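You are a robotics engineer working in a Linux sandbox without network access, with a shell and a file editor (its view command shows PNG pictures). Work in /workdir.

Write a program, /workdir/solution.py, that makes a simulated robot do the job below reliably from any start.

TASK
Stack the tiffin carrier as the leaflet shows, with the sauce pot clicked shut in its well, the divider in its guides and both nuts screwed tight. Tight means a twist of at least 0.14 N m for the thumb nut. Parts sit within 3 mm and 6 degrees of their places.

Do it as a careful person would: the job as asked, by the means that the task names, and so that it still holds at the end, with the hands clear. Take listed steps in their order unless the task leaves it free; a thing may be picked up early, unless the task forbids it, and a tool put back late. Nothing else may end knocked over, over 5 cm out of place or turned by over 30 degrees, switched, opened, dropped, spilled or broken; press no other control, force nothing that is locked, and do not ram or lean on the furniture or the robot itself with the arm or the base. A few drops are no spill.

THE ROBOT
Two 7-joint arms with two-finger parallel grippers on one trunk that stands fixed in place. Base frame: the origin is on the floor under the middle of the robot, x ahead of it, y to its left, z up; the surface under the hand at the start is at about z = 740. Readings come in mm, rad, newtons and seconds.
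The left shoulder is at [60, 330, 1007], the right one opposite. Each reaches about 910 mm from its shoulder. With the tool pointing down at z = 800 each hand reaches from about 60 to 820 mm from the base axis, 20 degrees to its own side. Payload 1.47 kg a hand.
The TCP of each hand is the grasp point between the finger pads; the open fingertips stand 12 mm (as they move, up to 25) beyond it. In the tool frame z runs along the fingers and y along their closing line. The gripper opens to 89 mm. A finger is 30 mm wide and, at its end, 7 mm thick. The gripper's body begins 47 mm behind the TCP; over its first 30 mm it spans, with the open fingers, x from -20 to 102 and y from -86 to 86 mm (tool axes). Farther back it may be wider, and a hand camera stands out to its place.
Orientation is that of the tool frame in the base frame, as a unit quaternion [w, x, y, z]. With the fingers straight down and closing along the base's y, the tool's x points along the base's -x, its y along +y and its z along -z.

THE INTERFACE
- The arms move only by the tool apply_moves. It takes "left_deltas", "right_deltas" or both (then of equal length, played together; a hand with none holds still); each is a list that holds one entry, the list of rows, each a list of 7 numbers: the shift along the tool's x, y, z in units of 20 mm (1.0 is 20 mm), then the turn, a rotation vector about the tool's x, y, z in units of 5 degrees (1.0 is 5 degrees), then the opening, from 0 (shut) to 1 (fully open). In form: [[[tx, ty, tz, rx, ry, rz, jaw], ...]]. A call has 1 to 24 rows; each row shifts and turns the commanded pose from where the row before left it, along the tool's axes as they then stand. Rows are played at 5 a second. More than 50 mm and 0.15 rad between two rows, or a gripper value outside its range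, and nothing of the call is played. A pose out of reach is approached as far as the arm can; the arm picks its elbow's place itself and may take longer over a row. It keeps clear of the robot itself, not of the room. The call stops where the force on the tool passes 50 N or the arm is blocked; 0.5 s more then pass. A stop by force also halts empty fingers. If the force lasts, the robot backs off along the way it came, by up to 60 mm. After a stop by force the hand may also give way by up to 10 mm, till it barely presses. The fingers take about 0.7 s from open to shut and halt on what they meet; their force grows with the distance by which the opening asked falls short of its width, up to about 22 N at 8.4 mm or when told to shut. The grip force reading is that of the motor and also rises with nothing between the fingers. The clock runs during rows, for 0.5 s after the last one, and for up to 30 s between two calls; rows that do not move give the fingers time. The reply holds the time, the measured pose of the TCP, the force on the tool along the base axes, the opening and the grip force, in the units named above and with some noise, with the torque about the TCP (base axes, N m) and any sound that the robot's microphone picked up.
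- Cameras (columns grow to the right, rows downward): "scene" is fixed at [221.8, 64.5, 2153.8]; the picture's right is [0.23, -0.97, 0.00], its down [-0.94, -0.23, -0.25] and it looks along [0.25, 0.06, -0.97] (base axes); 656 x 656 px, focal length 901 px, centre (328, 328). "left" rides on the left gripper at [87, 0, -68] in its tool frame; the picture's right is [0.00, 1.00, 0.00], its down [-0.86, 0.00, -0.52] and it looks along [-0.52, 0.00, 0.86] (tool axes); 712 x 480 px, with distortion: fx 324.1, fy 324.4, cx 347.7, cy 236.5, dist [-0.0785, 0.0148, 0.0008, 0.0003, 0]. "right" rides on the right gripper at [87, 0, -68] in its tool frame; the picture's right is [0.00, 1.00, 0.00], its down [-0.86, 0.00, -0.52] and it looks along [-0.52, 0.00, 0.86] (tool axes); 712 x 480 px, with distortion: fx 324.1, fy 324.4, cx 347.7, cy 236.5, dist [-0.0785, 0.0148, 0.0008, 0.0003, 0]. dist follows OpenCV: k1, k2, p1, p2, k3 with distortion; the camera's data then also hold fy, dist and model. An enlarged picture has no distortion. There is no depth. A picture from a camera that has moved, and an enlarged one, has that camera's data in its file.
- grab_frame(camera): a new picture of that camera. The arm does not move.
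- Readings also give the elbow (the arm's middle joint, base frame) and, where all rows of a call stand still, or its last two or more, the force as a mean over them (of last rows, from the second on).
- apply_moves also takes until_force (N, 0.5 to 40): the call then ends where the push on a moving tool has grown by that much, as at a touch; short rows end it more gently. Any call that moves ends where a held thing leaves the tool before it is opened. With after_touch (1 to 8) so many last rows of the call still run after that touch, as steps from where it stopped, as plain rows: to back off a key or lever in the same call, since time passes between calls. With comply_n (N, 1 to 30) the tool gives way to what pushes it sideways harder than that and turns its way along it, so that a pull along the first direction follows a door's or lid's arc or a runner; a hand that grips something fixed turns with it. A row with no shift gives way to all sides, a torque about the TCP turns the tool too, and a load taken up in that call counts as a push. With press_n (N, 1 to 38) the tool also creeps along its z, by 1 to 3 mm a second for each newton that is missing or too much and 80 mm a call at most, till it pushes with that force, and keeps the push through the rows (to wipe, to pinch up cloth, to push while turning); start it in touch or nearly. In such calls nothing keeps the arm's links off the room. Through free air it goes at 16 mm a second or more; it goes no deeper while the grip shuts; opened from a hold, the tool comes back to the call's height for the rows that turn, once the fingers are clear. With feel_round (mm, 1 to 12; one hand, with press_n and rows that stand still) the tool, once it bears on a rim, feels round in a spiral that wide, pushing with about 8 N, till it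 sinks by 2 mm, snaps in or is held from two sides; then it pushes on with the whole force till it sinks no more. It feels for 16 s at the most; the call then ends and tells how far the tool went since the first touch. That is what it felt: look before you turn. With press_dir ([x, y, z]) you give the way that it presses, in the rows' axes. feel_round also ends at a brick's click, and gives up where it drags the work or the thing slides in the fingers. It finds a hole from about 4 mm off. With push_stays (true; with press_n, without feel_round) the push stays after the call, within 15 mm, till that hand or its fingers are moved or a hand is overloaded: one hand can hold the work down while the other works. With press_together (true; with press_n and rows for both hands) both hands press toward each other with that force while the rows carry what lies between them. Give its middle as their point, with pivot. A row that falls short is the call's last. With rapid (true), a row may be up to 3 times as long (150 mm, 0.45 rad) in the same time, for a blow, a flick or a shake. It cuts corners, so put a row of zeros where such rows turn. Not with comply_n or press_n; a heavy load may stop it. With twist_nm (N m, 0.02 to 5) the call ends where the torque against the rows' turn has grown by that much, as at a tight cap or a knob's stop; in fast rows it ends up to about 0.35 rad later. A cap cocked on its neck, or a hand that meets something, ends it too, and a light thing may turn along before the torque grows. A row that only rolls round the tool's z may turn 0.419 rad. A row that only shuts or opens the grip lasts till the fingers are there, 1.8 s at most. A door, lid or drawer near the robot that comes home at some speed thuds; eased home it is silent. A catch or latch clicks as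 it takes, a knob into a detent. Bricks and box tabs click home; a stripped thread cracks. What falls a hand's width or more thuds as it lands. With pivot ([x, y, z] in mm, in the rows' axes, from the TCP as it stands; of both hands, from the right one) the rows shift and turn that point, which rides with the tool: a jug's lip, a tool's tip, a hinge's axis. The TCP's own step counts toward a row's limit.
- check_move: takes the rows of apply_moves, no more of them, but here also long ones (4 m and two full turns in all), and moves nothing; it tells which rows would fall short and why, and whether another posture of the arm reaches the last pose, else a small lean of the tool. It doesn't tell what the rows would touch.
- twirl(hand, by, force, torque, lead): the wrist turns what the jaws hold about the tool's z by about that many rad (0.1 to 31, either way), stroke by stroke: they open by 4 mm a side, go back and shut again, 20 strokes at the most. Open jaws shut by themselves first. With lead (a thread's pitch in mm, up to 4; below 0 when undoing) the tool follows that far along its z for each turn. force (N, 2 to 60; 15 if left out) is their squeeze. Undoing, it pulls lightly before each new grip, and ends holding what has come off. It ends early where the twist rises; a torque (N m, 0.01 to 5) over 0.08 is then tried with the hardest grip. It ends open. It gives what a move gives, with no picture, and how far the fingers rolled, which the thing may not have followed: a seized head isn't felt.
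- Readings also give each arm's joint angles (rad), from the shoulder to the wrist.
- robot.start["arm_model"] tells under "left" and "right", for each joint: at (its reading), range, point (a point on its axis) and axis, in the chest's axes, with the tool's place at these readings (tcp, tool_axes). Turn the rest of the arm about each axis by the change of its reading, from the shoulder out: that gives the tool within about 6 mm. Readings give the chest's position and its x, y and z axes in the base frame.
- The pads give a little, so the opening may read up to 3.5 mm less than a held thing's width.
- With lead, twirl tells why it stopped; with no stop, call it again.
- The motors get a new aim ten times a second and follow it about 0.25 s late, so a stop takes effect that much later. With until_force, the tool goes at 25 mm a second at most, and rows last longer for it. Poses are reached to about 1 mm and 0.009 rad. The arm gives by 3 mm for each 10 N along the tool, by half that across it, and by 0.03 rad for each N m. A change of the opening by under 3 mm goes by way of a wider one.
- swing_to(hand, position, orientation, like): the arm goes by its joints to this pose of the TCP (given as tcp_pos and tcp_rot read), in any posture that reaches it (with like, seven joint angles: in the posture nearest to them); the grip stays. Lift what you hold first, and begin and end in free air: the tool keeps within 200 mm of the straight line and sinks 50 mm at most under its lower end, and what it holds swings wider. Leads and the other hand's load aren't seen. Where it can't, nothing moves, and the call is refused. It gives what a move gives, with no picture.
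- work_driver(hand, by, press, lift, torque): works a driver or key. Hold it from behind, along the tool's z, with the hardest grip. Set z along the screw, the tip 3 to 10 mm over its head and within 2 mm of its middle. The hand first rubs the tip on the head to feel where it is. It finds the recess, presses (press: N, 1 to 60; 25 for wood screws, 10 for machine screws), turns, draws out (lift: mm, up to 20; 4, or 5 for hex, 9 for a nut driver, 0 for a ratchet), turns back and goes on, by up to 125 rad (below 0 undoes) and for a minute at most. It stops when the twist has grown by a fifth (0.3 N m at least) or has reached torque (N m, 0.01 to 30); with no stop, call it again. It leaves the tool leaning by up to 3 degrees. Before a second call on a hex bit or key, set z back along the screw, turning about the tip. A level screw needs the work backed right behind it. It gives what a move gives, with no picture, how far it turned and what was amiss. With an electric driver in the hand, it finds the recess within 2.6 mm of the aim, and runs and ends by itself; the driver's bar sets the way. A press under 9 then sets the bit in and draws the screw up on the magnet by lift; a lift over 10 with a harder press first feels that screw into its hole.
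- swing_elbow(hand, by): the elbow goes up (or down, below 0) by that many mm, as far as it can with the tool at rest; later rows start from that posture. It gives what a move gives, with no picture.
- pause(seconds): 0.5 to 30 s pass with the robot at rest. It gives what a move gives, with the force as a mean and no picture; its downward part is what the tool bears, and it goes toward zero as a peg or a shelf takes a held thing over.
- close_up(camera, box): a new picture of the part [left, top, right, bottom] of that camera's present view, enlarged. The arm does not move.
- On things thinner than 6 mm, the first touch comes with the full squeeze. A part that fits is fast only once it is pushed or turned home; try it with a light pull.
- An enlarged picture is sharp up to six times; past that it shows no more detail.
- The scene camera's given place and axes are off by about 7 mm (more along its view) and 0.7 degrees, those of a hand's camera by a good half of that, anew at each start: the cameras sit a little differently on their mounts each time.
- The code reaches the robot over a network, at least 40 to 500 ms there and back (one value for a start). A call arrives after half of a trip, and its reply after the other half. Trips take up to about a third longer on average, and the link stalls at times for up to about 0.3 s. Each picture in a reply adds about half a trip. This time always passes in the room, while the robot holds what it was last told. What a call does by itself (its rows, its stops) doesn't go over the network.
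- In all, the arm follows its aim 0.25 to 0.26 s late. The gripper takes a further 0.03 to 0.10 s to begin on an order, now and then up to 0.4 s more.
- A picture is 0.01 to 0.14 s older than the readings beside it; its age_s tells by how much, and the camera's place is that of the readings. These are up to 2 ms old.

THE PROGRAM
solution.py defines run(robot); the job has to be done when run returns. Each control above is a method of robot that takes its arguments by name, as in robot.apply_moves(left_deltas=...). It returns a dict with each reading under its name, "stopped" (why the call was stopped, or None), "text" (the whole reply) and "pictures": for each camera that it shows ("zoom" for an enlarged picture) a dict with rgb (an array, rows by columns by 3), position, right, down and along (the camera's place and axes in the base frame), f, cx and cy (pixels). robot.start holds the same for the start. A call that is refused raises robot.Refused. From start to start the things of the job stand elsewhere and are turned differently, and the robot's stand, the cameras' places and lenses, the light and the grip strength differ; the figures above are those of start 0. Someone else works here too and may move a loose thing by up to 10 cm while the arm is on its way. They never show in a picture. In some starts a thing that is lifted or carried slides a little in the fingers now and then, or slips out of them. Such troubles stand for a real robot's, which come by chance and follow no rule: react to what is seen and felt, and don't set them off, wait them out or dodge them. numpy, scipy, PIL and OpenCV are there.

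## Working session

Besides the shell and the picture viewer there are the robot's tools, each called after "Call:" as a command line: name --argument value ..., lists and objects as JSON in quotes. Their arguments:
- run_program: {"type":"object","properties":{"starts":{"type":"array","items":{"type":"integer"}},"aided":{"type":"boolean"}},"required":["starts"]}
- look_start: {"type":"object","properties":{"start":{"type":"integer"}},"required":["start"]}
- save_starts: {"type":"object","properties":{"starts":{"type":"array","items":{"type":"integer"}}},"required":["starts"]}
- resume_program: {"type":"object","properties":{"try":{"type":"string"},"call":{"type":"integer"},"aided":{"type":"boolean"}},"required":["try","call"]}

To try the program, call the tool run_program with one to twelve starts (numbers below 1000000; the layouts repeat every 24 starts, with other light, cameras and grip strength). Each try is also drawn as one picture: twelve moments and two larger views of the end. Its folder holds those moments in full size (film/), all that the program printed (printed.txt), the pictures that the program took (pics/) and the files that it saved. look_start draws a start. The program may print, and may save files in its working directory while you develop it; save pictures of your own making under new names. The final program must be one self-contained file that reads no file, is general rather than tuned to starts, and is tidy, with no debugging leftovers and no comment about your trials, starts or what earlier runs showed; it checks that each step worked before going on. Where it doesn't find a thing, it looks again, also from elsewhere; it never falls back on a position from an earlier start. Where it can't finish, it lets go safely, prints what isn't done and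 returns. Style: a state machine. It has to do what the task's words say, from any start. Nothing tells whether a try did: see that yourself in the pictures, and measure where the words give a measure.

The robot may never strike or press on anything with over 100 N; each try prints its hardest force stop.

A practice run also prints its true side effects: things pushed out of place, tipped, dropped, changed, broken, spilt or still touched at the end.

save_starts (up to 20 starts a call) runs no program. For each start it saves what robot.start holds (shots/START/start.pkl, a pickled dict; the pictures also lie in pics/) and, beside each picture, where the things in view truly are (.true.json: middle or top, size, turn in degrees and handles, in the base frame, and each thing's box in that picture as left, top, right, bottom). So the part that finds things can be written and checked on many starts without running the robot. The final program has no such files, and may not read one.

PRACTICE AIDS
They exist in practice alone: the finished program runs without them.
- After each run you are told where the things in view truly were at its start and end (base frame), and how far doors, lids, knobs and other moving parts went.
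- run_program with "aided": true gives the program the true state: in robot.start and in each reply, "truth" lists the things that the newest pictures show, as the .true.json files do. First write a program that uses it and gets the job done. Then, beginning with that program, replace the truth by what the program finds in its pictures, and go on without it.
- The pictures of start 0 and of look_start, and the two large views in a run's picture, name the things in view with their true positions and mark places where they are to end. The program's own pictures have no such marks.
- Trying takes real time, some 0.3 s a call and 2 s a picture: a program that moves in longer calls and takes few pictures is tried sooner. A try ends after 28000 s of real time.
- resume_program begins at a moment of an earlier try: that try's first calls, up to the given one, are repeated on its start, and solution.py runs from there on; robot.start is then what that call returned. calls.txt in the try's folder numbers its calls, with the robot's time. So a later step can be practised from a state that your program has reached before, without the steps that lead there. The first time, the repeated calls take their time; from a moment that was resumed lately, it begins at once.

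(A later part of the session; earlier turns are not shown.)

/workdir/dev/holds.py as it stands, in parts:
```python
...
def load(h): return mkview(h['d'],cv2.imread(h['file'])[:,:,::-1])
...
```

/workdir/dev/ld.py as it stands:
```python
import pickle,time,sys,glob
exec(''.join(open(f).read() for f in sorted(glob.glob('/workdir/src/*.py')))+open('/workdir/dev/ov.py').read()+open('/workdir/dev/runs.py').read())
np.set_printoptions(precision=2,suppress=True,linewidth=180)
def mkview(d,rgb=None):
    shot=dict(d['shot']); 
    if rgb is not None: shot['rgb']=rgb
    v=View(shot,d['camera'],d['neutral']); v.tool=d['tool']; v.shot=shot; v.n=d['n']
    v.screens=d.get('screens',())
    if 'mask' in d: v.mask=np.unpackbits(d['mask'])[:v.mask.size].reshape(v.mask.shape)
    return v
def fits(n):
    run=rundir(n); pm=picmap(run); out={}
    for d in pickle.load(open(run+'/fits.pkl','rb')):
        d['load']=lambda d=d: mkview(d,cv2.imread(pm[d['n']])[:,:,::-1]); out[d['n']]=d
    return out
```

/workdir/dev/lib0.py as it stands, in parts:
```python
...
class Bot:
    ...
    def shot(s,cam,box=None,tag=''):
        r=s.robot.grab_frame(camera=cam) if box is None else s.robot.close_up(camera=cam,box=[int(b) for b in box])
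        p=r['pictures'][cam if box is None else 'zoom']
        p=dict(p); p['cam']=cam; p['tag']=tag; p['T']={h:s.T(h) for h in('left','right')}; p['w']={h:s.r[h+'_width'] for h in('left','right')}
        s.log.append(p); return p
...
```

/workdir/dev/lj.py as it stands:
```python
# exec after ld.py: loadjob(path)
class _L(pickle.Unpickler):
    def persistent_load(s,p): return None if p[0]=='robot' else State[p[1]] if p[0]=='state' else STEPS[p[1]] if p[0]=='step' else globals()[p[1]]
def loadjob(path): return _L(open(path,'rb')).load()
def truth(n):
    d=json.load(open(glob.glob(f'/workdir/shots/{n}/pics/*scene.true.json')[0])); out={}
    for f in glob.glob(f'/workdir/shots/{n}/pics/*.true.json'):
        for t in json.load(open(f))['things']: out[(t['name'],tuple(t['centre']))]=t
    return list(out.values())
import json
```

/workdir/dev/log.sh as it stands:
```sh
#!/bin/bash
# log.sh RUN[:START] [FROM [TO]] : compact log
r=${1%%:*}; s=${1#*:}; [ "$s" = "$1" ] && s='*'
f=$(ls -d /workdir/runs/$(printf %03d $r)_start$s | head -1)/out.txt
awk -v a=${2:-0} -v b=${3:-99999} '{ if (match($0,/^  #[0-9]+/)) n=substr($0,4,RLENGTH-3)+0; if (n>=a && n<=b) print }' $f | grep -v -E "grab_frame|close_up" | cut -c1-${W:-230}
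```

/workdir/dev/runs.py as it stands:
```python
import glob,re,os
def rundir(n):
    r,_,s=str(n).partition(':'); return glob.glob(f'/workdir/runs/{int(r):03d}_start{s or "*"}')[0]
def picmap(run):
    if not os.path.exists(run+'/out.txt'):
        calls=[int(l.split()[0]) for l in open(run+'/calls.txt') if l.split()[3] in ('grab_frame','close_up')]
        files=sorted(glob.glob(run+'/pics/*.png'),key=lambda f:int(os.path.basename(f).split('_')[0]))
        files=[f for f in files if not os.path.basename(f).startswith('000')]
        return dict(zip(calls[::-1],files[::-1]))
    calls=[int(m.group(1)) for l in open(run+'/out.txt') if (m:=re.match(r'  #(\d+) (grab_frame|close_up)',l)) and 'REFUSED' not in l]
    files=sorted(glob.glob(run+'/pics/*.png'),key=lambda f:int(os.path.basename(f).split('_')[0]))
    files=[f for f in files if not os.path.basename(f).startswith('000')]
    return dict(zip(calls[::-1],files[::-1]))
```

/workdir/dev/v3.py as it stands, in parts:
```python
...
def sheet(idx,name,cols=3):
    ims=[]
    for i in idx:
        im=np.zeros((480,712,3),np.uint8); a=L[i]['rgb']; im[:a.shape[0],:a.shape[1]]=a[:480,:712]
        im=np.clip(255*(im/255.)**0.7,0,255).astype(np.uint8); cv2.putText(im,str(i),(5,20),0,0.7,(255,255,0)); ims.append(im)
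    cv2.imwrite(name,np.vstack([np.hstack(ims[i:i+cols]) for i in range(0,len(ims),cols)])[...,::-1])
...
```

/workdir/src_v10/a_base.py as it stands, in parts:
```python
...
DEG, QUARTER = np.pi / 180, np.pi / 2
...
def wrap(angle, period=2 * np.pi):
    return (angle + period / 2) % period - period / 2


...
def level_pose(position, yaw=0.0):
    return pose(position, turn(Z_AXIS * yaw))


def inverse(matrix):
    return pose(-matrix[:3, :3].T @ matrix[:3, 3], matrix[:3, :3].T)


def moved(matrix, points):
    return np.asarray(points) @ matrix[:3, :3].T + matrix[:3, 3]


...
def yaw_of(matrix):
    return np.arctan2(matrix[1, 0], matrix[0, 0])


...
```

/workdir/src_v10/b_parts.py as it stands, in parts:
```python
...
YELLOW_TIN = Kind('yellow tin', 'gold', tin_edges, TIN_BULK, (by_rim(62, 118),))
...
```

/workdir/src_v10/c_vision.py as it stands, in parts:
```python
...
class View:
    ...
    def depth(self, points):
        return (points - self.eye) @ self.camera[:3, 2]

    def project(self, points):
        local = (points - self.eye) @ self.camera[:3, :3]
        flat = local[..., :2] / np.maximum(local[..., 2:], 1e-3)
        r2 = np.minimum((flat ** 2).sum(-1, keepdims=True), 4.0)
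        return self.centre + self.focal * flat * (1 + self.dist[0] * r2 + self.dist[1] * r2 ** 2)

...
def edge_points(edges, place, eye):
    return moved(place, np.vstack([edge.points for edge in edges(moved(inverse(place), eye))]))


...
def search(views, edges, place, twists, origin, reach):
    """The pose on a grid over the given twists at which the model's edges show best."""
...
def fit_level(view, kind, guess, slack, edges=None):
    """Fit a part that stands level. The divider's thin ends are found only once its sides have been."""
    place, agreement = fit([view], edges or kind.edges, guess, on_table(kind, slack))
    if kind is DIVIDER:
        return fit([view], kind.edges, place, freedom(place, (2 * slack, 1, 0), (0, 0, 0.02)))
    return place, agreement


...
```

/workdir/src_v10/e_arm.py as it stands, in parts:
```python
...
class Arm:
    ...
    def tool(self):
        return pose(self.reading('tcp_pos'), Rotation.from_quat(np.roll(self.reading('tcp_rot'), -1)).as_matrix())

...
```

View /workdir/dev/o.png

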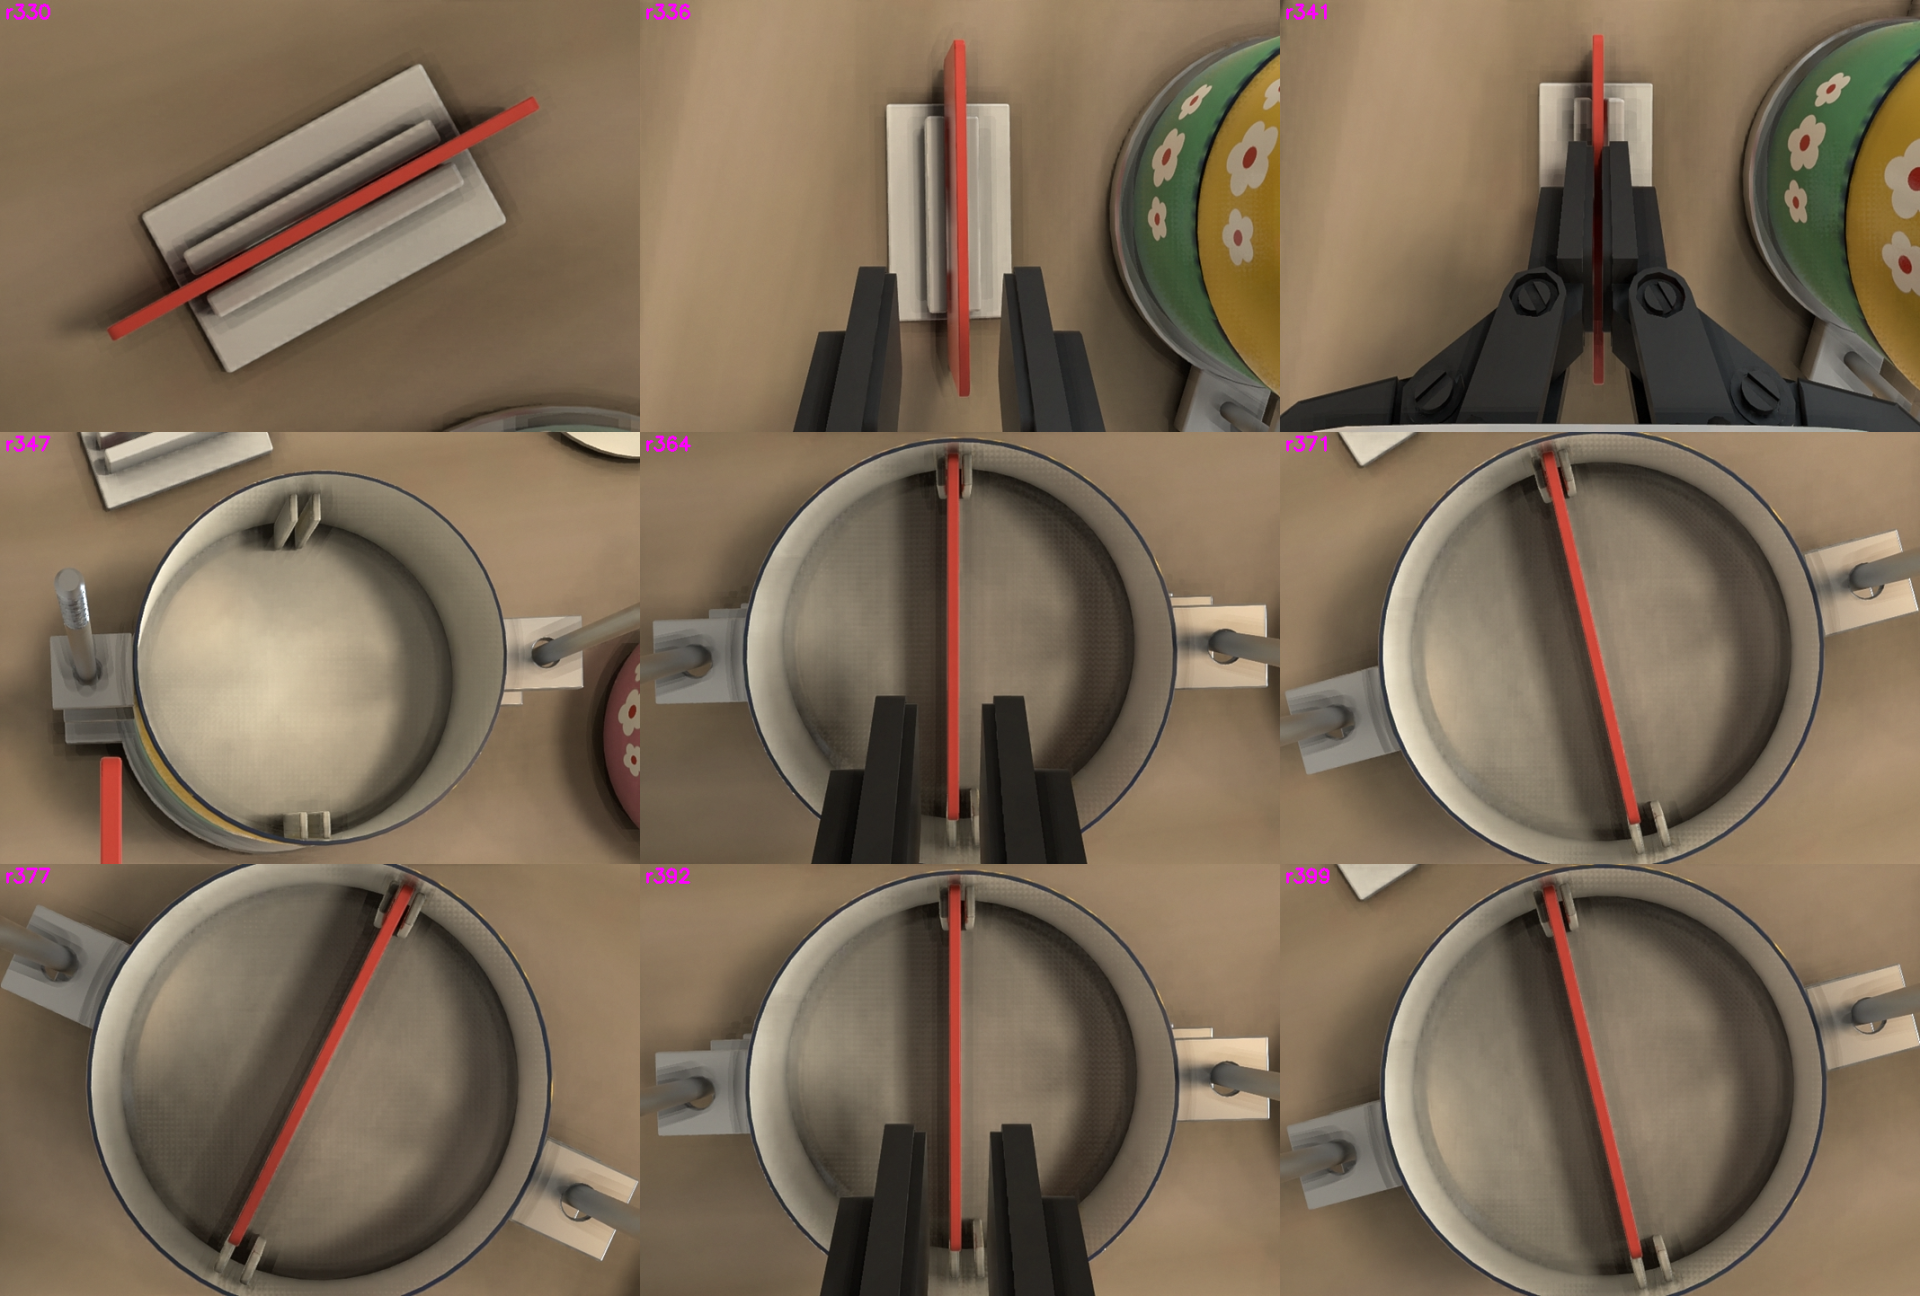

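```bash
cd /workdir && for r in 021 022 023 024 025 026 030 032; do echo -n "$r: "; for d in runs/${r}_start*; do f=$d/printed.txt; echo -n "$(grep -v '^ \|^!!' $f | grep -c 'left the tool\|left the fingers') "; done; echo; done; python3 - <<'E'
exec(open('/workdir/dev/ld.py').read()+open('/workdir/dev/lj.py').read())
pm=picmap(rundir('32:164'))
for n in (341,347):
    f=pm[n]; shot=json.load(open(f[:-3]+'json')); rgb=cv2.imread(f)[:,:,::-1].astype(float)
    red=(rgb[...,0]>2.2*rgb[...,1])&(rgb[...,0]>90); lab,k=ndimage.label(red); 
    ob=ndimage.find_objects(lab); i=max(range(k),key=lambda i:ob[i][0].stop-ob[i][0].start); r,c=ob[i]
    w=(lab[r.start+6:r.start+26]==i+1).sum()/20
    print(n,'end row tan',(r.start-shot['cy'])/shot['f'],'col',((c.start+c.stop)/2-shot['cx'])/shot['f'],'depth by width',3*shot['f']/w, shot['f'])
E
sed -n '/^class Load/,$p' src/e_arm.py | sed -n '1,400p' | grep -v '^$' | sed -n '/def send\|def play\|def glide/,/def roll/p' | head -120; sed -n '/^class Step/,$p' src/b_parts.py
```

```text
021: 0 0 
022: 0 0 
023: 0 0 
024: 0 0 1 0 0 0 0 0 0 0 1 0 
025: 0 1 0 1 0 0 0 0 2 0 0 0 
026: 0 0 0 0 0 0 0 0 0 0 0 0 
030: 0 0 0 0 0 0 0 0 0 1 0 0 
032: 1 0 0 1 1 0 4 3 3 0 2 2 
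341 end row tan -0.11156186612576065 col -0.00020283975659233822 depth by width 134.45454545454547 493.0
347 end row tan -0.11008603710998235 col -0.0005182958432673369 depth by width 137.81428571428575 964.7
    def play(self, path, **options):
        """Move through these poses, one row each; return why the move stopped, if it did.
        Rows start from the commanded pose, which the measured one scatters round; `aim` keeps track of it.
        """
        rows = []
        for before, after in zip([self.aim, *path], path):
            step = inverse(before) @ after
            row = [*(step[:3, 3] / 20), *(rotvec_of(step) / (5 * DEG)), self.opening / FULL_OPENING]
            rows.append([round(float(value), 6) for value in row])
        for first in range(0, len(rows), 24):
            stop = self.call('apply_moves', **{f'{self.side}_deltas': [rows[first:first + 24]]}, **options)
            if stop:
                return stop
        if 'comply_n' not in options and 'press_n' not in options:
            self.keep_aim(path[-1])
        return None
    def keep_aim(self, commanded):
        miss = np.linalg.norm(commanded[:3, 3] - self.tool[:3, 3])
        if miss < 8:
            self.aim = between(commanded, self.tool, 0.15 / max(miss, 1))
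    def line(self, goal, step, start=None):
        start = self.aim if start is None else start
        count = max(np.linalg.norm(goal[:3, 3] - start[:3, 3]) / step,
                    np.linalg.norm(rotvec_of(inverse(start) @ goal)) / min(0.12, 0.01 * step), 1)
        count = int(np.ceil(count))
        return [between(start, goal, (k + 1) / count) for k in range(count)]
    def glide(self, *goals, step=25.0):
        """Move along straight lines through free air."""
        path = []
        for goal in goals:
            path += self.line(goal, step, path[-1] if path else None)
        stop = self.play(path)
        if stop:
            raise Trouble(f'the {self.side} hand was stopped: {stop}')
    def grip(self, opening):
        self.opening = float(np.clip(opening, 0, FULL_OPENING))
        self.play([self.aim] * 2)
    def wall_gap(self, joints):
        _, y, _, radii = self.linkage.forward(joints)[1].T
        return self.room.wall_y - (y + radii).max()
    def arm_gap(self, postures):
        """The least gap round the elbow and the forearm in these postures; -inf if one is missing."""
        if any(joints is None for joints in postures):
            return -np.inf
        return self.room.gap(np.vstack([self.linkage.forward(joints)[1] for joints in postures]))
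    def posture(self, tool):
        """Joint angles for a pose that keep the arm off the wall, or None.
        Near the shoulder the elbow drifts outward as the hand goes down, so there the left one starts farther in.
        """
        span = np.linalg.norm((tool[:3, 3] - self.linkage.shoulder)[:2])
        for swivel in (np.interp(span, (400, 540), (50, 30)), 50, 70) if self.side == 'left' else (0, -20):
            joints = self.linkage.solve(tool, swivel * DEG)
            if joints is not None and self.wall_gap(joints) > 22:
                return joints
        return None
    def column(self, tool):
        """Poses from this one up to cruising height, drawn in as far as the arm's reach demands."""
        poses = [tool]
        limit = max(self.linkage.stretch(tool), LONGEST_REACH - 12)
        while poses[-1][2, 3] < CRUISE_Z - 1:
            higher = raised(poses[-1], min(25.0, CRUISE_Z - poses[-1][2, 3]))
            while self.linkage.stretch(higher) > limit + 2:
                higher = shifted(higher, 2 * unit((self.linkage.shoulder - higher[:3, 3]) * [1, 1, 0]))
            poses.append(higher)
        return poses
    def rise(self):
        poses = self.column(self.tool)[1:]
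        if poses:
            self.glide(*poses, step=30)
    def _gaps(self, *postures):
        """The least gaps round the hand and round the arm in these postures."""
        tools = [self.linkage.forward(joints)[0] for joints in postures]
        return np.array([self.room.clearance(tools, self.balls), self.arm_gap(postures)])
    def _swing_is_safe(self, start, end):
        postures = np.linspace(start, end, 25)
        places = np.array([self.linkage.forward(joints)[0][:3, 3] for joints in postures])
        strays = np.linalg.norm(places - np.linspace(places[0], places[-1], len(places)), axis=1)
        return (strays.max() < 120 and places[:, 2].min() > min(places[0, 2], places[-1, 2]) - 35
                and (self._gaps(*postures) > np.minimum(SWING_GAPS, self._gaps(start, end) - 3)).all())
    def _route(self, start, end, depth=0):
        """Postures to swing through from one to another, each swing checked against the room."""
        if self._swing_is_safe(start, end):
            return [end]
        mirrored = start[1] * end[1] < 0 and abs(start[0] - end[0]) > 1.5
        # The shoulder changes between its mirror postures while the upper arm stands nearly upright.
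        for inward in (0.0, 0.25, 0.5) if mirrored and depth == 0 else ():
            total = end[0] + end[2] - inward * self.linkage.outward * self.linkage.signs[0]
            roll = (start[6] + end[6]) / 2
            vias = [np.array([first, np.copysign(0.1, second), total - first, 1.8, 0, np.pi - 1.8, roll])
                    for first, second in (start[:2], end[:2])]
            if (self._gaps(*vias) > SWING_GAPS).all() and all(map(self._swing_is_safe, [start, *vias], [*vias, end])):
                return [*vias, end]
        halfway = self.linkage.forward((start + end) / 2)[0]
        first, last = (self.linkage.forward(joints)[0][:3, 3] for joints in (start, end))
        middle = (first + last) / 2
        middle[2] = max(middle[2], CRUISE_Z)
        roomy = np.array([480, 0.5 * self.linkage.shoulder[1], 1060])
        vias = [self.posture(pose(middle + share * (roomy - middle), halfway[:3, :3])) for share in (0.0, 0.5, 1.0)]
        for via in [self.linkage.nudged((start + end) / 2, middle), *vias] if depth < 3 else ():
            if via is None or (self._gaps(via) <= SWING_GAPS).any():
                continue
            before = self._route(start, via, depth + 1)
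            after = None if before is None else self._route(via, end, depth + 1)
            if after is not None:
                return before + after
        return None
    def swing(self, goal):
        """Go to a pose through free air by the joints."""
        end = self.posture(goal)
        route = None if end is None else self._route(self.reading('joint angles'), end)
        if route is None:
            raise NoWay(f'the {self.side} arm has no clear way to {np.round(goal[:3, 3])}')
        for joints in route:
            tool = goal if joints is end else self.linkage.forward(joints)[0]
            stop = self.call('swing_to', hand=self.side, position=tool[:3, 3].tolist(), like=joints.tolist(),
                             orientation=np.roll(Rotation.from_matrix(tool[:3, :3]).as_quat(), 1).tolist())
            if stop:
                raise Trouble(f'the {self.side} arm was stopped: {stop}')
            if joints is not end and np.abs(self.reading('joint angles') - joints).max() > 1:
                raise NoWay(f'the {self.side} arm has not taken the posture that its way needs')
class Step:
    """One step of the leaflet: a part and its seat, in the frame's axes.

    The part is led to its seat by `guide`, which it first meets `entry` mm higher up. A tin's foot
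    then has to find the tin that it `nests` in. `push` is the force that seats the part, and
    `leeway` how far over its seat it may then seem to be.
    """
    kind: Kind
    guide: Kind
    z: float
    entry: float
    nests: Kind = None
    x: float = 0.0
    yaw: float = 0.0
    push: float = 3.0
    leeway: float = 2.0


def tin_step(level):
    z = PLATE_TOP + level * TIN_PITCH
    return Step(TINS[level], FRAME, z, POST_TOP - z - EAR_TOP + 2.5, TINS[level - 1] if level else None)


LID_Z = PLATE_TOP + 3 * TIN_PITCH
HANDLE_Z = LID_Z + 24
NUT_Z = HANDLE_Z + 4.2
STEPS = (
    tin_step(0),
    Step(POT, GREEN_TIN, PLATE_TOP + TIN_FLOOR, 7),
    Step(STOPPER, POT, PLATE_TOP + TIN_FLOOR + 25 - 6.3, 6.3, push=14.0, leeway=1.3),
    tin_step(1),
    Step(DIVIDER, YELLOW_TIN, PLATE_TOP + TIN_PITCH + TIN_FLOOR, 29, yaw=QUARTER, leeway=12.0),
    tin_step(2),
    Step(LID, PINK_TIN, LID_Z, 4),
    Step(HANDLE, FRAME, HANDLE_Z, POST_TOP - HANDLE_Z),
    *(Step(NUT, FRAME, NUT_Z, POST_TOP - NUT_Z, x=x, push=5.0) for x in (-POST_X, POST_X)),
)
```

```bash
cd /workdir && for r in 018 019 020 024 025 026 030; do echo -n "$r: "; for d in runs/${r}_start*; do echo -n "$(grep '^!! TROUBLE' $d/out.txt | grep -c 'left the tool\|left the fingers') "; done; echo; done; for r in 024 025 026 030; do for d in runs/${r}_start*; do awk -v d=$d '/^== state/{st=$2; k=$4} /^!! TROUBLE/ && k==4 {print d,$0}' $d/out.txt | cut -c1-140; done; done
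python3 - <<'E'
import glob,re
out=[]
for d in sorted(glob.glob('/workdir/runs/0[23]*_start*')):
    try: L=open(d+'/out.txt').read().split('\n')
    except: continue
    st=None;k=None;ms=[];rub=0
    for l in L:
        m=re.match(r'== (\w+) step (\d+)',l)
        if m: st,k=m.group(1),int(m.group(2))
        if k==4 and st=='state_check' and 'FIT fit_level divider' in l: ms.append([float(x) for x in re.search(r'moved \[(.*?)\]',l).group(1).split()])
        if k==4 and st in('state_enter','state_seat') and 'press_n' in l: rub+=1
    if ms: out.append(f"{d[14:17]}:{d[23:]} {((ms[0][0]+ms[1][0])**2+(ms[0][1]+ms[1][1])**2)**.5:.1f}"+('R'*rub))
print(', '.join(out))
E
sed -n '/    def lower/,/    def roll/p' src/e_arm.py; grep -n "^RELEASE" src/*.py; W=150 dev/log.sh 30:141 | awk '/== state_enter step 4/{p=1} /== state_find_part step 5/{p=0} p'
```

```text
018: 0 0 
019: 0 0 
020: 0 0 3 0 0 0 0 0 0 0 0 0 
024: 0 0 2 0 0 0 0 0 0 0 1 0 
025: 0 1 0 1 0 0 0 0 2 0 0 0 
026: 0 0 0 0 0 3 0 0 2 0 1 0 
030: 1 0 0 0 0 0 0 0 0 1 0 0 
020:23 1.2, 020:37 2.6RR, 020:40 1.0, 020:48 1.4, 020:49 1.9, 020:50 1.0, 020:51 2.1R, 020:52 1.5, 020:53 0.8R, 020:54 1.4R, 020:55 0.5R, 020:57 2.9R, 021:48 1.3, 021:49 0.7, 024:56 1.1, 024:58 1.2R, 024:59 0.5, 024:60 2.2, 024:62 1.9RR, 024:63 1.2, 024:65 2.8, 024:66 1.8, 024:67 2.3R, 024:68 0.8, 024:69 2.2, 024:70 2.1, 025:72 2.7RR, 025:73 0.6R, 025:74 1.0R, 025:75 1.5R, 025:76 1.6R, 025:77 2.3, 025:78 1.7R, 025:79 1.1, 025:80 1.2R, 025:81 2.0, 025:85 2.4RR, 025:88 1.0, 026:100 2.4, 026:101 1.2R, 026:107 1.3, 026:109 1.9R, 026:111 0.6, 026:115 1.4R, 026:117 1.9R, 026:118 1.6RRR, 026:122 1.8RR, 026:96 2.3, 026:98 1.9R, 030:123 1.2R, 030:125 0.6, 030:127 2.5RR, 030:129 2.9R, 030:132 1.8, 030:135 0.5, 030:136 0.4R, 030:139 2.8, 030:141 2.8R, 030:142 2.3R,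 030:144 1.3R, 030:146 1.5
    def lower(self, goal, step, force, **options):
        """Move toward a pose till something is touched; returns whether it was."""
        start = self.aim
        stop = self.play(self.line(goal, step), until_force=force, **options)
        if stop and not options:
            way = goal[:3, 3] - start[:3, 3]
            self.keep_aim(between(start, goal, (self.tool[:3, 3] - start[:3, 3]) @ way / (way @ way)))
        self.expect_load()
        return bool(stop)

    def rub(self, radius, force):
        """Circle round the present pose under a light push, so that a caught part finds its way in."""
        middle = self.aim
        circles = np.vstack([ring(radius / 2, 0, 6), ring(radius, 0, 8), ring(radius, 0, 8), np.zeros((2, 3))])
        self.play([shifted(middle, offset) for offset in circles], press_n=force)
        self.expect_load()

    def roll(self, middle, angle, row, **options):
src/e_arm.py:5:RELEASE = 8.0
== state_enter step 4 call 329 real 791
  #330 428s apply9 l [585.4, 129.3, 872.4] w2.7 F[1.2, -0.2, 0.4] M[-0.01, 0.0, 0.01]  
  #331 429s pause l [585.4, 129.0, 872.7] w2.7 F[0.09, 0.23, -0.11] M[-0.02, 0.0, 0.01]  
  #332 430s apply1 l [585.4, 128.7, 867.4] w2.7 F[-0.6, -0.7, 1.4] M[0.0, -0.02, -0.01]  
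  #333 432s apply11 l [586.3, 128.4, 863.2] w2.7 F[0.1, 0.3, 1.5] M[0.02, -0.01, -0.01] {'until_force': 3.0, 'comply_n': 2} stopped in row 7: TOUCH 
   height 27.6 tilt 0.1 (ease_down)
  #334 437s apply24 l [587.3, 128.9, 860.4] w2.7 F[2.3, 1.0, 0.4] M[0.01, -0.07, 0.05] {'press_n': 2} 
  #335 438s apply5 l [585.9, 128.2, 858.1] w2.7 F[0.1, 1.0, -0.2] M[0.01, 0.0, 0.0] {'until_force': 3.0, 'comply_n': 2} stopped in row 5: TOUCH 
   height 22.5 tilt 0.1 (ease_down)
  #336 440s pause l [586.3, 128.5, 858.6] w2.7 F[0.25, 0.15, -0.32] M[0.0, 0.01, 0.01]  
   height 23.0 tilt 0.2 (state_enter)
  #337 443s apply15 l [585.7, 129.3, 846.2] w2.7 F[1.7, -0.7, 0.1] M[0.01, -0.04, -0.05] {'until_force': 3.0, 'comply_n': 2} stopped in row 14: TOUCH 
   height 10.6 tilt 0.2 (ease_down)
== state_seat step 4 call 337 real 825
   height 10.6 tilt 0.2 (state_seat)
  #338 444s apply2 l [585.1, 128.9, 847.4] w2.7 F[0.3, -0.6, 0.2] M[-0.02, -0.03, -0.02] {'until_force': 3} stopped in row 2: TOUCH 
  #339 447s apply19 l [586.0, 129.2, 837.0] w2.7 F[0.1, -0.1, 0.6] M[0.03, -0.04, -0.01] {'until_force': 3.0} stopped in row 12: TOUCH 
  #340 448s pause l [586.2, 129.1, 837.3] w2.7 F[-0.05, -0.08, 0.51] M[-0.02, -0.07, 0.04]  
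   height 1.7 tilt 0.2 (state_seat)
  #341 449s apply2 l [586.0, 129.5, 837.3] w10.8 F[0.11, -0.05, 0.17] M[-0.01, 0.02, 0.01]  
  #342 451s apply4 l [585.2, 129.7, 881.2] w10.8 F[0.3, 0.0, 0.2] M[-0.02, -0.01, 0.02]  
== state_check step 4 call 342 real 839
  #343 452s apply2 l [585.1, 130.3, 905.8] w10.8 F[0.3, -0.1, -0.5] M[0.0, -0.01, -0.01]  
  #344 453s pause l [585.2, 130.3, 906.0] w10.8 F[-0.25, -0.06, 0.02] M[0.0, 0.01, -0.01]  
 FIT fit_level divider_edges #345 at [586.66 129.45 793.  ] yaw 0.8 tilt 0.0 moved [ 2.7  -0.76  0.  ] [0.   0.   1.23] agree 1.00
 FIT fit_level divider_edges #345 at [586.66 129.45 793.  ] yaw 0.8 tilt 0.0 moved [0. 0. 0.] [0. 0. 0.] agree 1.00
  #346 454s apply5 l [586.4, 130.4, 1024.6] w10.8 F[0.4, 0.5, 0.3] M[0.05, -0.02, 0.0]  
  #347 456s apply2 l [586.4, 130.2, 1024.9] w88.6 F[0.1, 0.12, -0.32] M[0.02, -0.03, -0.02]  
  #348 458s swing l [549.9, 145.6, 1025.4] w88.6 F[0.5, -0.1, 0.6] M[-0.02, 0.01, 0.01]  
  #349 459s apply2 l [550.1, 143.5, 983.1] w88.6 F[-0.1, 0.0, 0.5] M[-0.01, -0.04, 0.01]  
  #350 460s pause l [550.2, 143.4, 983.6] w88.6 F[0.19, -0.13, 0.05] M[-0.03, -0.06, -0.03]  
 FIT fit_level divider_edges #352 at [586.15 129.68 793.  ] yaw 0.8 tilt 0.0 moved [ 2.19 -0.52  0.  ] [0.   0.   1.22] agree 0.93
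 FIT fit_level divider_edges #352 at [586.12 129.68 793.  ] yaw 0.8 tilt 0.0 moved [-0.03 -0.    0.  ] [ 0.  0. -0.] agree 0.93
```

```bash
cd /workdir && cat > dev/dv1.py <<'E'
exec(open('/workdir/dev/ld.py').read()+open('/workdir/dev/lj.py').read())
def P(l): return level_pose(np.array(re.search(r'at \[(.*?)\]',l).group(1).split(),float),float(re.search(r'yaw (\S+)',l).group(1))*DEG)
for d in sorted(glob.glob(f'/workdir/runs/{sys.argv[1]}_start*')):
    s=d.split('start')[1]; F=fits(f'{sys.argv[1]}:{s}')
    st=k=None; done=set(); txt=''
    for l in open(d+'/out.txt'):
        m=re.match(r'== (\w+) step (\d+)',l)
        if m: st,k=m.group(1),int(m.group(2))
        if k!=4 or ' FIT' not in l: continue
        n=int(re.search(r'#(\d+)',l).group(1))
        if st=='state_pick' and 'fit_level divider' in l:
            v=F[n]['load'](); h=inverse(v.tool)@P(l)
            if h[2,3]>60: hover=P(l)
            else: hold=h; grip=P(l); gx=v.tool[:3,0]
        if st=='state_align' and 'tin_edges' in l: tin=P(l)
        if st=='state_check' and 'divider' in l:
            if n not in done: done.add(n); continue
            v=F[n]['load'](); dv=P(l); v.screens=()
            t,a=fit_level(v,YELLOW_TIN,tin,3)
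            if len(done)==1: R=v.tool[:3,:3]; txt+=f' grip-hover {(grip-hover)[:3,3]@gx:.1f} holdx {hold[0,3]:.1f} now {(inverse(v.tool)@dv)[0,3]:.1f} '
            txt+=f'| tin moved {((t-tin)[:3,3]@R)[:2].round(1)} rel {((dv-t)[:3,3]@R)[:2].round(1)} yaw {wrap(yaw_of(dv)-yaw_of(t)-QUARTER,np.pi)/DEG:.1f} a{a:.1f}'
    print(s,txt)
E
python3 dev/dv1.py 030
```

```text
123  grip-hover -0.5 holdx -1.0 now 0.7 | tin moved [-3.6  0.7] rel [ 4.7 -0.1] yaw -0.7 a0.9
125  grip-hover 0.1 holdx -15.6 now -22.7 | tin moved [0.1 0.1] rel [ 1.5 -0.5] yaw 0.3 a0.8
127  grip-hover 0.3 holdx -18.4 now -28.7 | tin moved [-2.   0.1] rel [ 6.2 -0.2] yaw -1.0 a0.8| tin moved [-2.2  0.1] rel [ 5.9 -0.3] yaw -1.0 a0.8
129  grip-hover -2.2 holdx -1.7 now 1.5 | tin moved [-2.5 -0.2] rel [5.3 1.2] yaw 2.2 a0.9| tin moved [-2.7 -0.4] rel [4.4 1.3] yaw 1.9 a0.8
132  grip-hover -0.9 holdx -0.7 now 3.4 | tin moved [ 0.2 -0.5] rel [ 1.4 -0.5] yaw -0.2 a0.8
135  grip-hover 0.2 holdx -15.0 now -22.7 | tin moved [-0.4  0.3] rel [ 2.  -0.7] yaw 0.2 a0.9
136  grip-hover -0.6 holdx -19.3 now -31.4 | tin moved [-1.5 -0.4] rel [ 3.5 -0.1] yaw -0.3 a0.8
139  grip-hover -1.0 holdx -1.7 now 1.2 | tin moved [-0.  -0.5] rel [ 2.7 -0.1] yaw -0.5 a0.7| tin moved [ 0.1 -0.7] rel [0.6 0. ] yaw -0.6 a0.8
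141  grip-hover -0.5 holdx -0.2 now 1.7 | tin moved [-2.2 -0.1] rel [4.9 0.9] yaw 1.6 a0.9| tin moved [-2.1 -0.3] rel [4.2 0.9] yaw 1.3 a0.8
142  grip-hover -0.2 holdx 0.2 now 5.9 | tin moved [-3.4  0.1] rel [ 5.5 -1. ] yaw -0.9 a0.6
144  grip-hover 0.2 holdx 0.0 now 2.0 | tin moved [-1.  -0.4] rel [ 2.2 -0.1] yaw -0.8 a0.8
146  grip-hover -0.5 holdx -8.2 now -12.2 | tin moved [-0.7  0.4] rel [ 2.8 -0.6] yaw 0.0 a0.8
```

```bash
cd /workdir && cat > dev/dv2.py <<'E'
exec(open('/workdir/dev/ld.py').read()+open('/workdir/dev/lj.py').read())
def P(l): return level_pose(np.array(re.search(r'at \[(.*?)\]',l).group(1).split(),float),float(re.search(r'yaw (\S+)',l).group(1))*DEG)
ims=[]
for s in sys.argv[2:]:
    d=rundir(f'{sys.argv[1]}:{s}'); F=fits(f'{sys.argv[1]}:{s}')
    st=k=None; got=None
    for l in open(d+'/out.txt'):
        m=re.match(r'== (\w+) step (\d+)',l)
        if m: st,k=m.group(1),int(m.group(2))
        if k!=4 or ' FIT' not in l: continue
        n=int(re.search(r'#(\d+)',l).group(1))
        if st=='state_align' and 'tin_edges' in l: tin=P(l)
        if st=='state_check' and 'divider' in l: got=(n,P(l))
    v=F[got[0]]['load'](); v.screens=(); t,a=fit_level(v,YELLOW_TIN,tin,3)
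    im=np.clip(v.shot['rgb'][:,:,::-1]*1.4,0,255).astype(np.uint8).copy()
    for e,p,c in ((tin_edges,t,(0,255,0)),(divider_edges,got[1],(255,255,0))):
        for q in v.project(edge_points(e,p,v.eye)): cv2.circle(im,tuple(int(round(x)) for x in q),1,c,-1)
    cv2.putText(im,s,(5,20),0,0.7,(255,0,255),2); ims.append(im)
sheet(ims,'/workdir/dev/o.png',3,None)
E
python3 dev/dv2.py 030 123 127 129 141 139 132
```

```text
(no output)
```

View /workdir/dev/o.png

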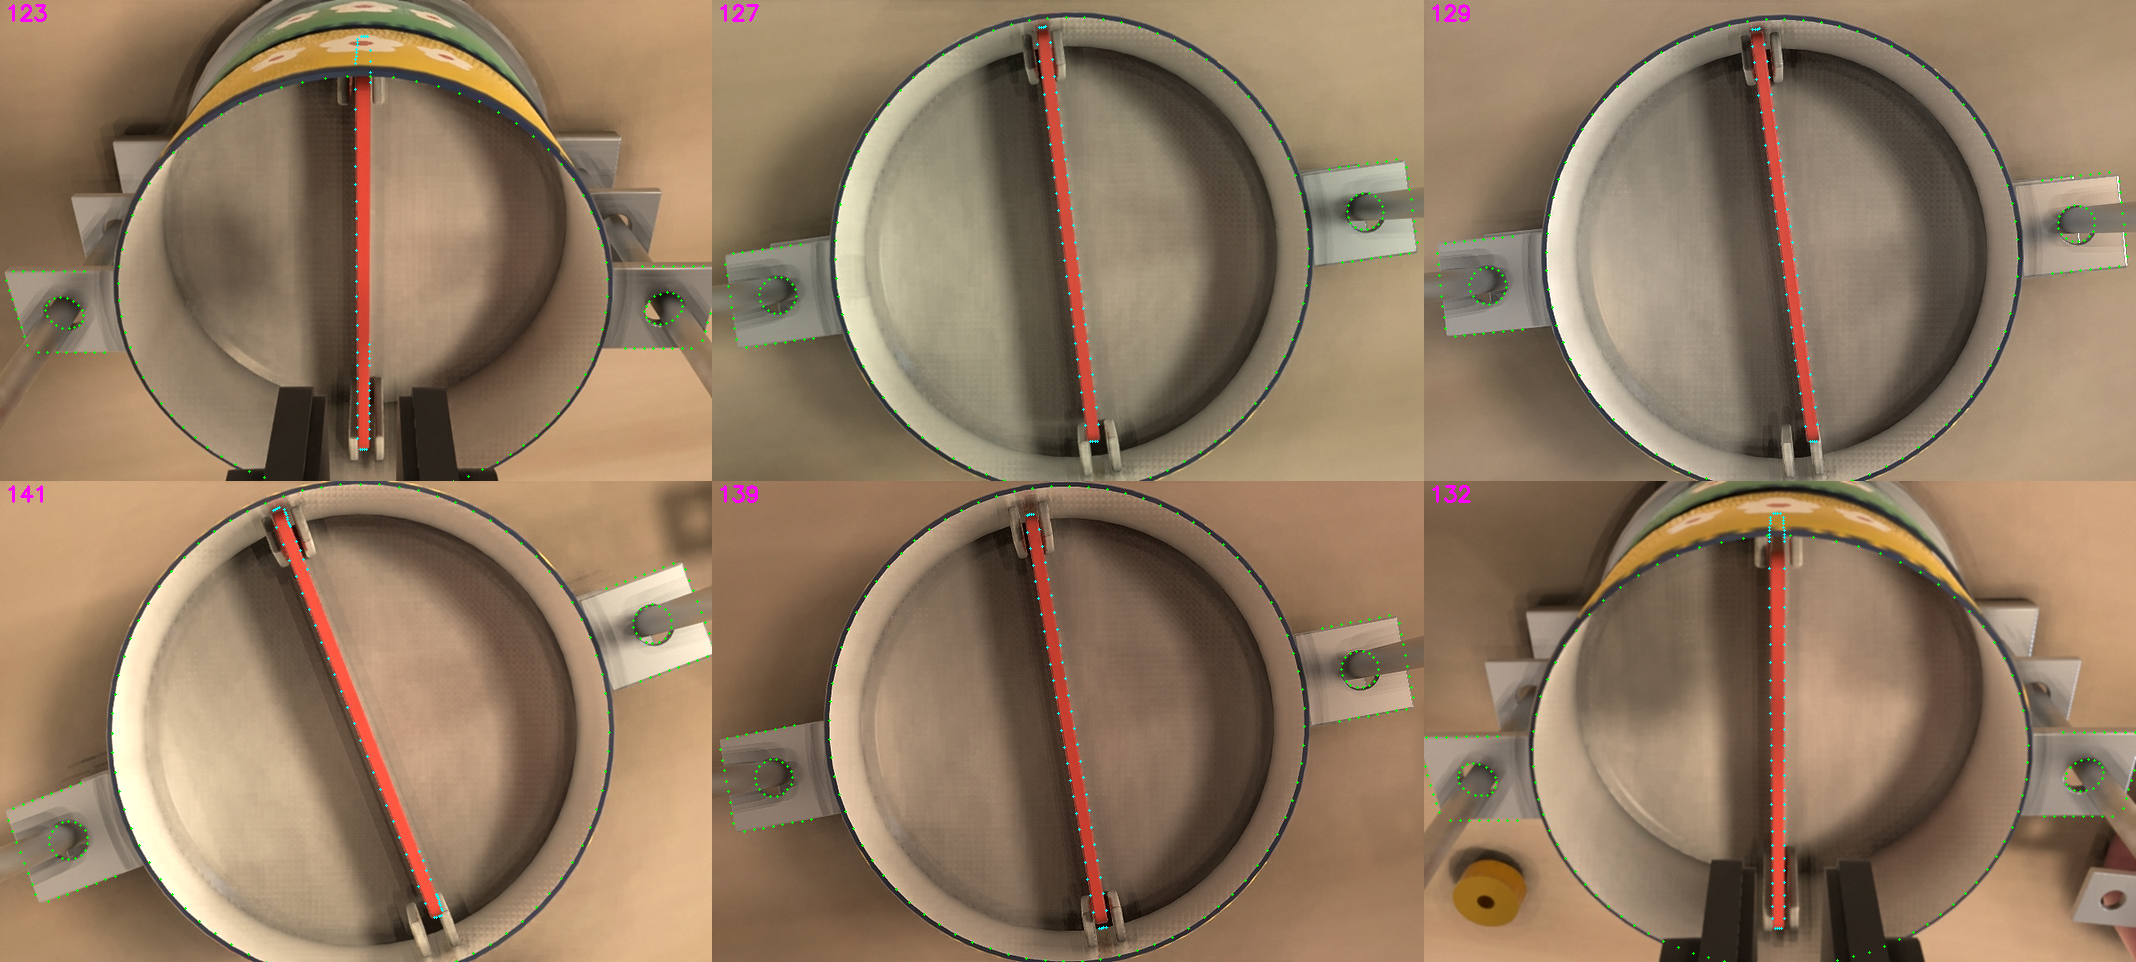

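```bash
cd /workdir; cat > dev/dv3.py <<'E'
exec(open('/workdir/dev/ld.py').read()+open('/workdir/dev/lj.py').read())
print([t for t in truth(20) if t['name']=='divider'])
def P(l): return level_pose(np.array(re.search(r'at \[(.*?)\]',l).group(1).split(),float),float(re.search(r'yaw (\S+)',l).group(1))*DEG)
ims=[]
for s in sys.argv[2:]:
    d=rundir(f'{sys.argv[1]}:{s}'); F=fits(f'{sys.argv[1]}:{s}')
    st=k=None; got=[]
    for l in open(d+'/out.txt'):
        m=re.match(r'== (\w+) step (\d+)',l)
        if m: st,k=m.group(1),int(m.group(2))
        if ' FIT' not in l: continue
        n=int(re.search(r'#(\d+)',l).group(1))
        if 'tin_edges' in l and ((k==4 and st=='state_align') or (k==3 and st in('state_check',))): got.append((n,P(l)))
    for n,t in got:
        v=F[n]['load'](); print(s,n,moved(inverse(t),v.eye))
        for side in (-1,1):
            c=v.project(moved(t,np.array([0,side*48,25.]))); h=22*v.focal[0]/v.depth(moved(t,np.array([0,side*48,25.]))); k=250/h
            M=np.array([[k,0,250-k*c[0]],[0,k,250-k*c[1]]])
            im=cv2.warpAffine(np.clip(v.shot['rgb'][:,:,::-1]*1.4,0,255).astype(np.uint8),M,(500,500),flags=cv2.INTER_CUBIC)
            for x in (-4.5,-2.5,2.5,4.5):
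                for y,z in ((44,4),(44,33),(53,33)):
                    q=M@np.r_[v.project(moved(t,np.array([x,side*y,z]))),1]; cv2.circle(im,tuple(int(round(a)) for a in q),2,(255,0,255),-1)
            ims.append(im)
sheet(ims,'/workdir/dev/o.png',4,None)
E
python3 dev/dv3.py 030 129 141 127
```

```text
[{'name': 'divider', 'centre': [755.0, 138.0, 761.0], 'size': [98.0, 3.0, 34.0], 'yaw': -77.0, 'tilt': 0, 'foot_top_z': [744.0, 778.0], 'box': [239, 340, 295, 365]}]
129 331 [ 52.49 -85.32 184.63]
129 355 [-55.01 -44.68 255.64]
141 304 [ 53.25  86.35 192.11]
141 328 [-59.11  43.51 266.27]
127 339 [-97.8    7.71 189.43]
127 364 [121.38 -31.99 298.49]
```

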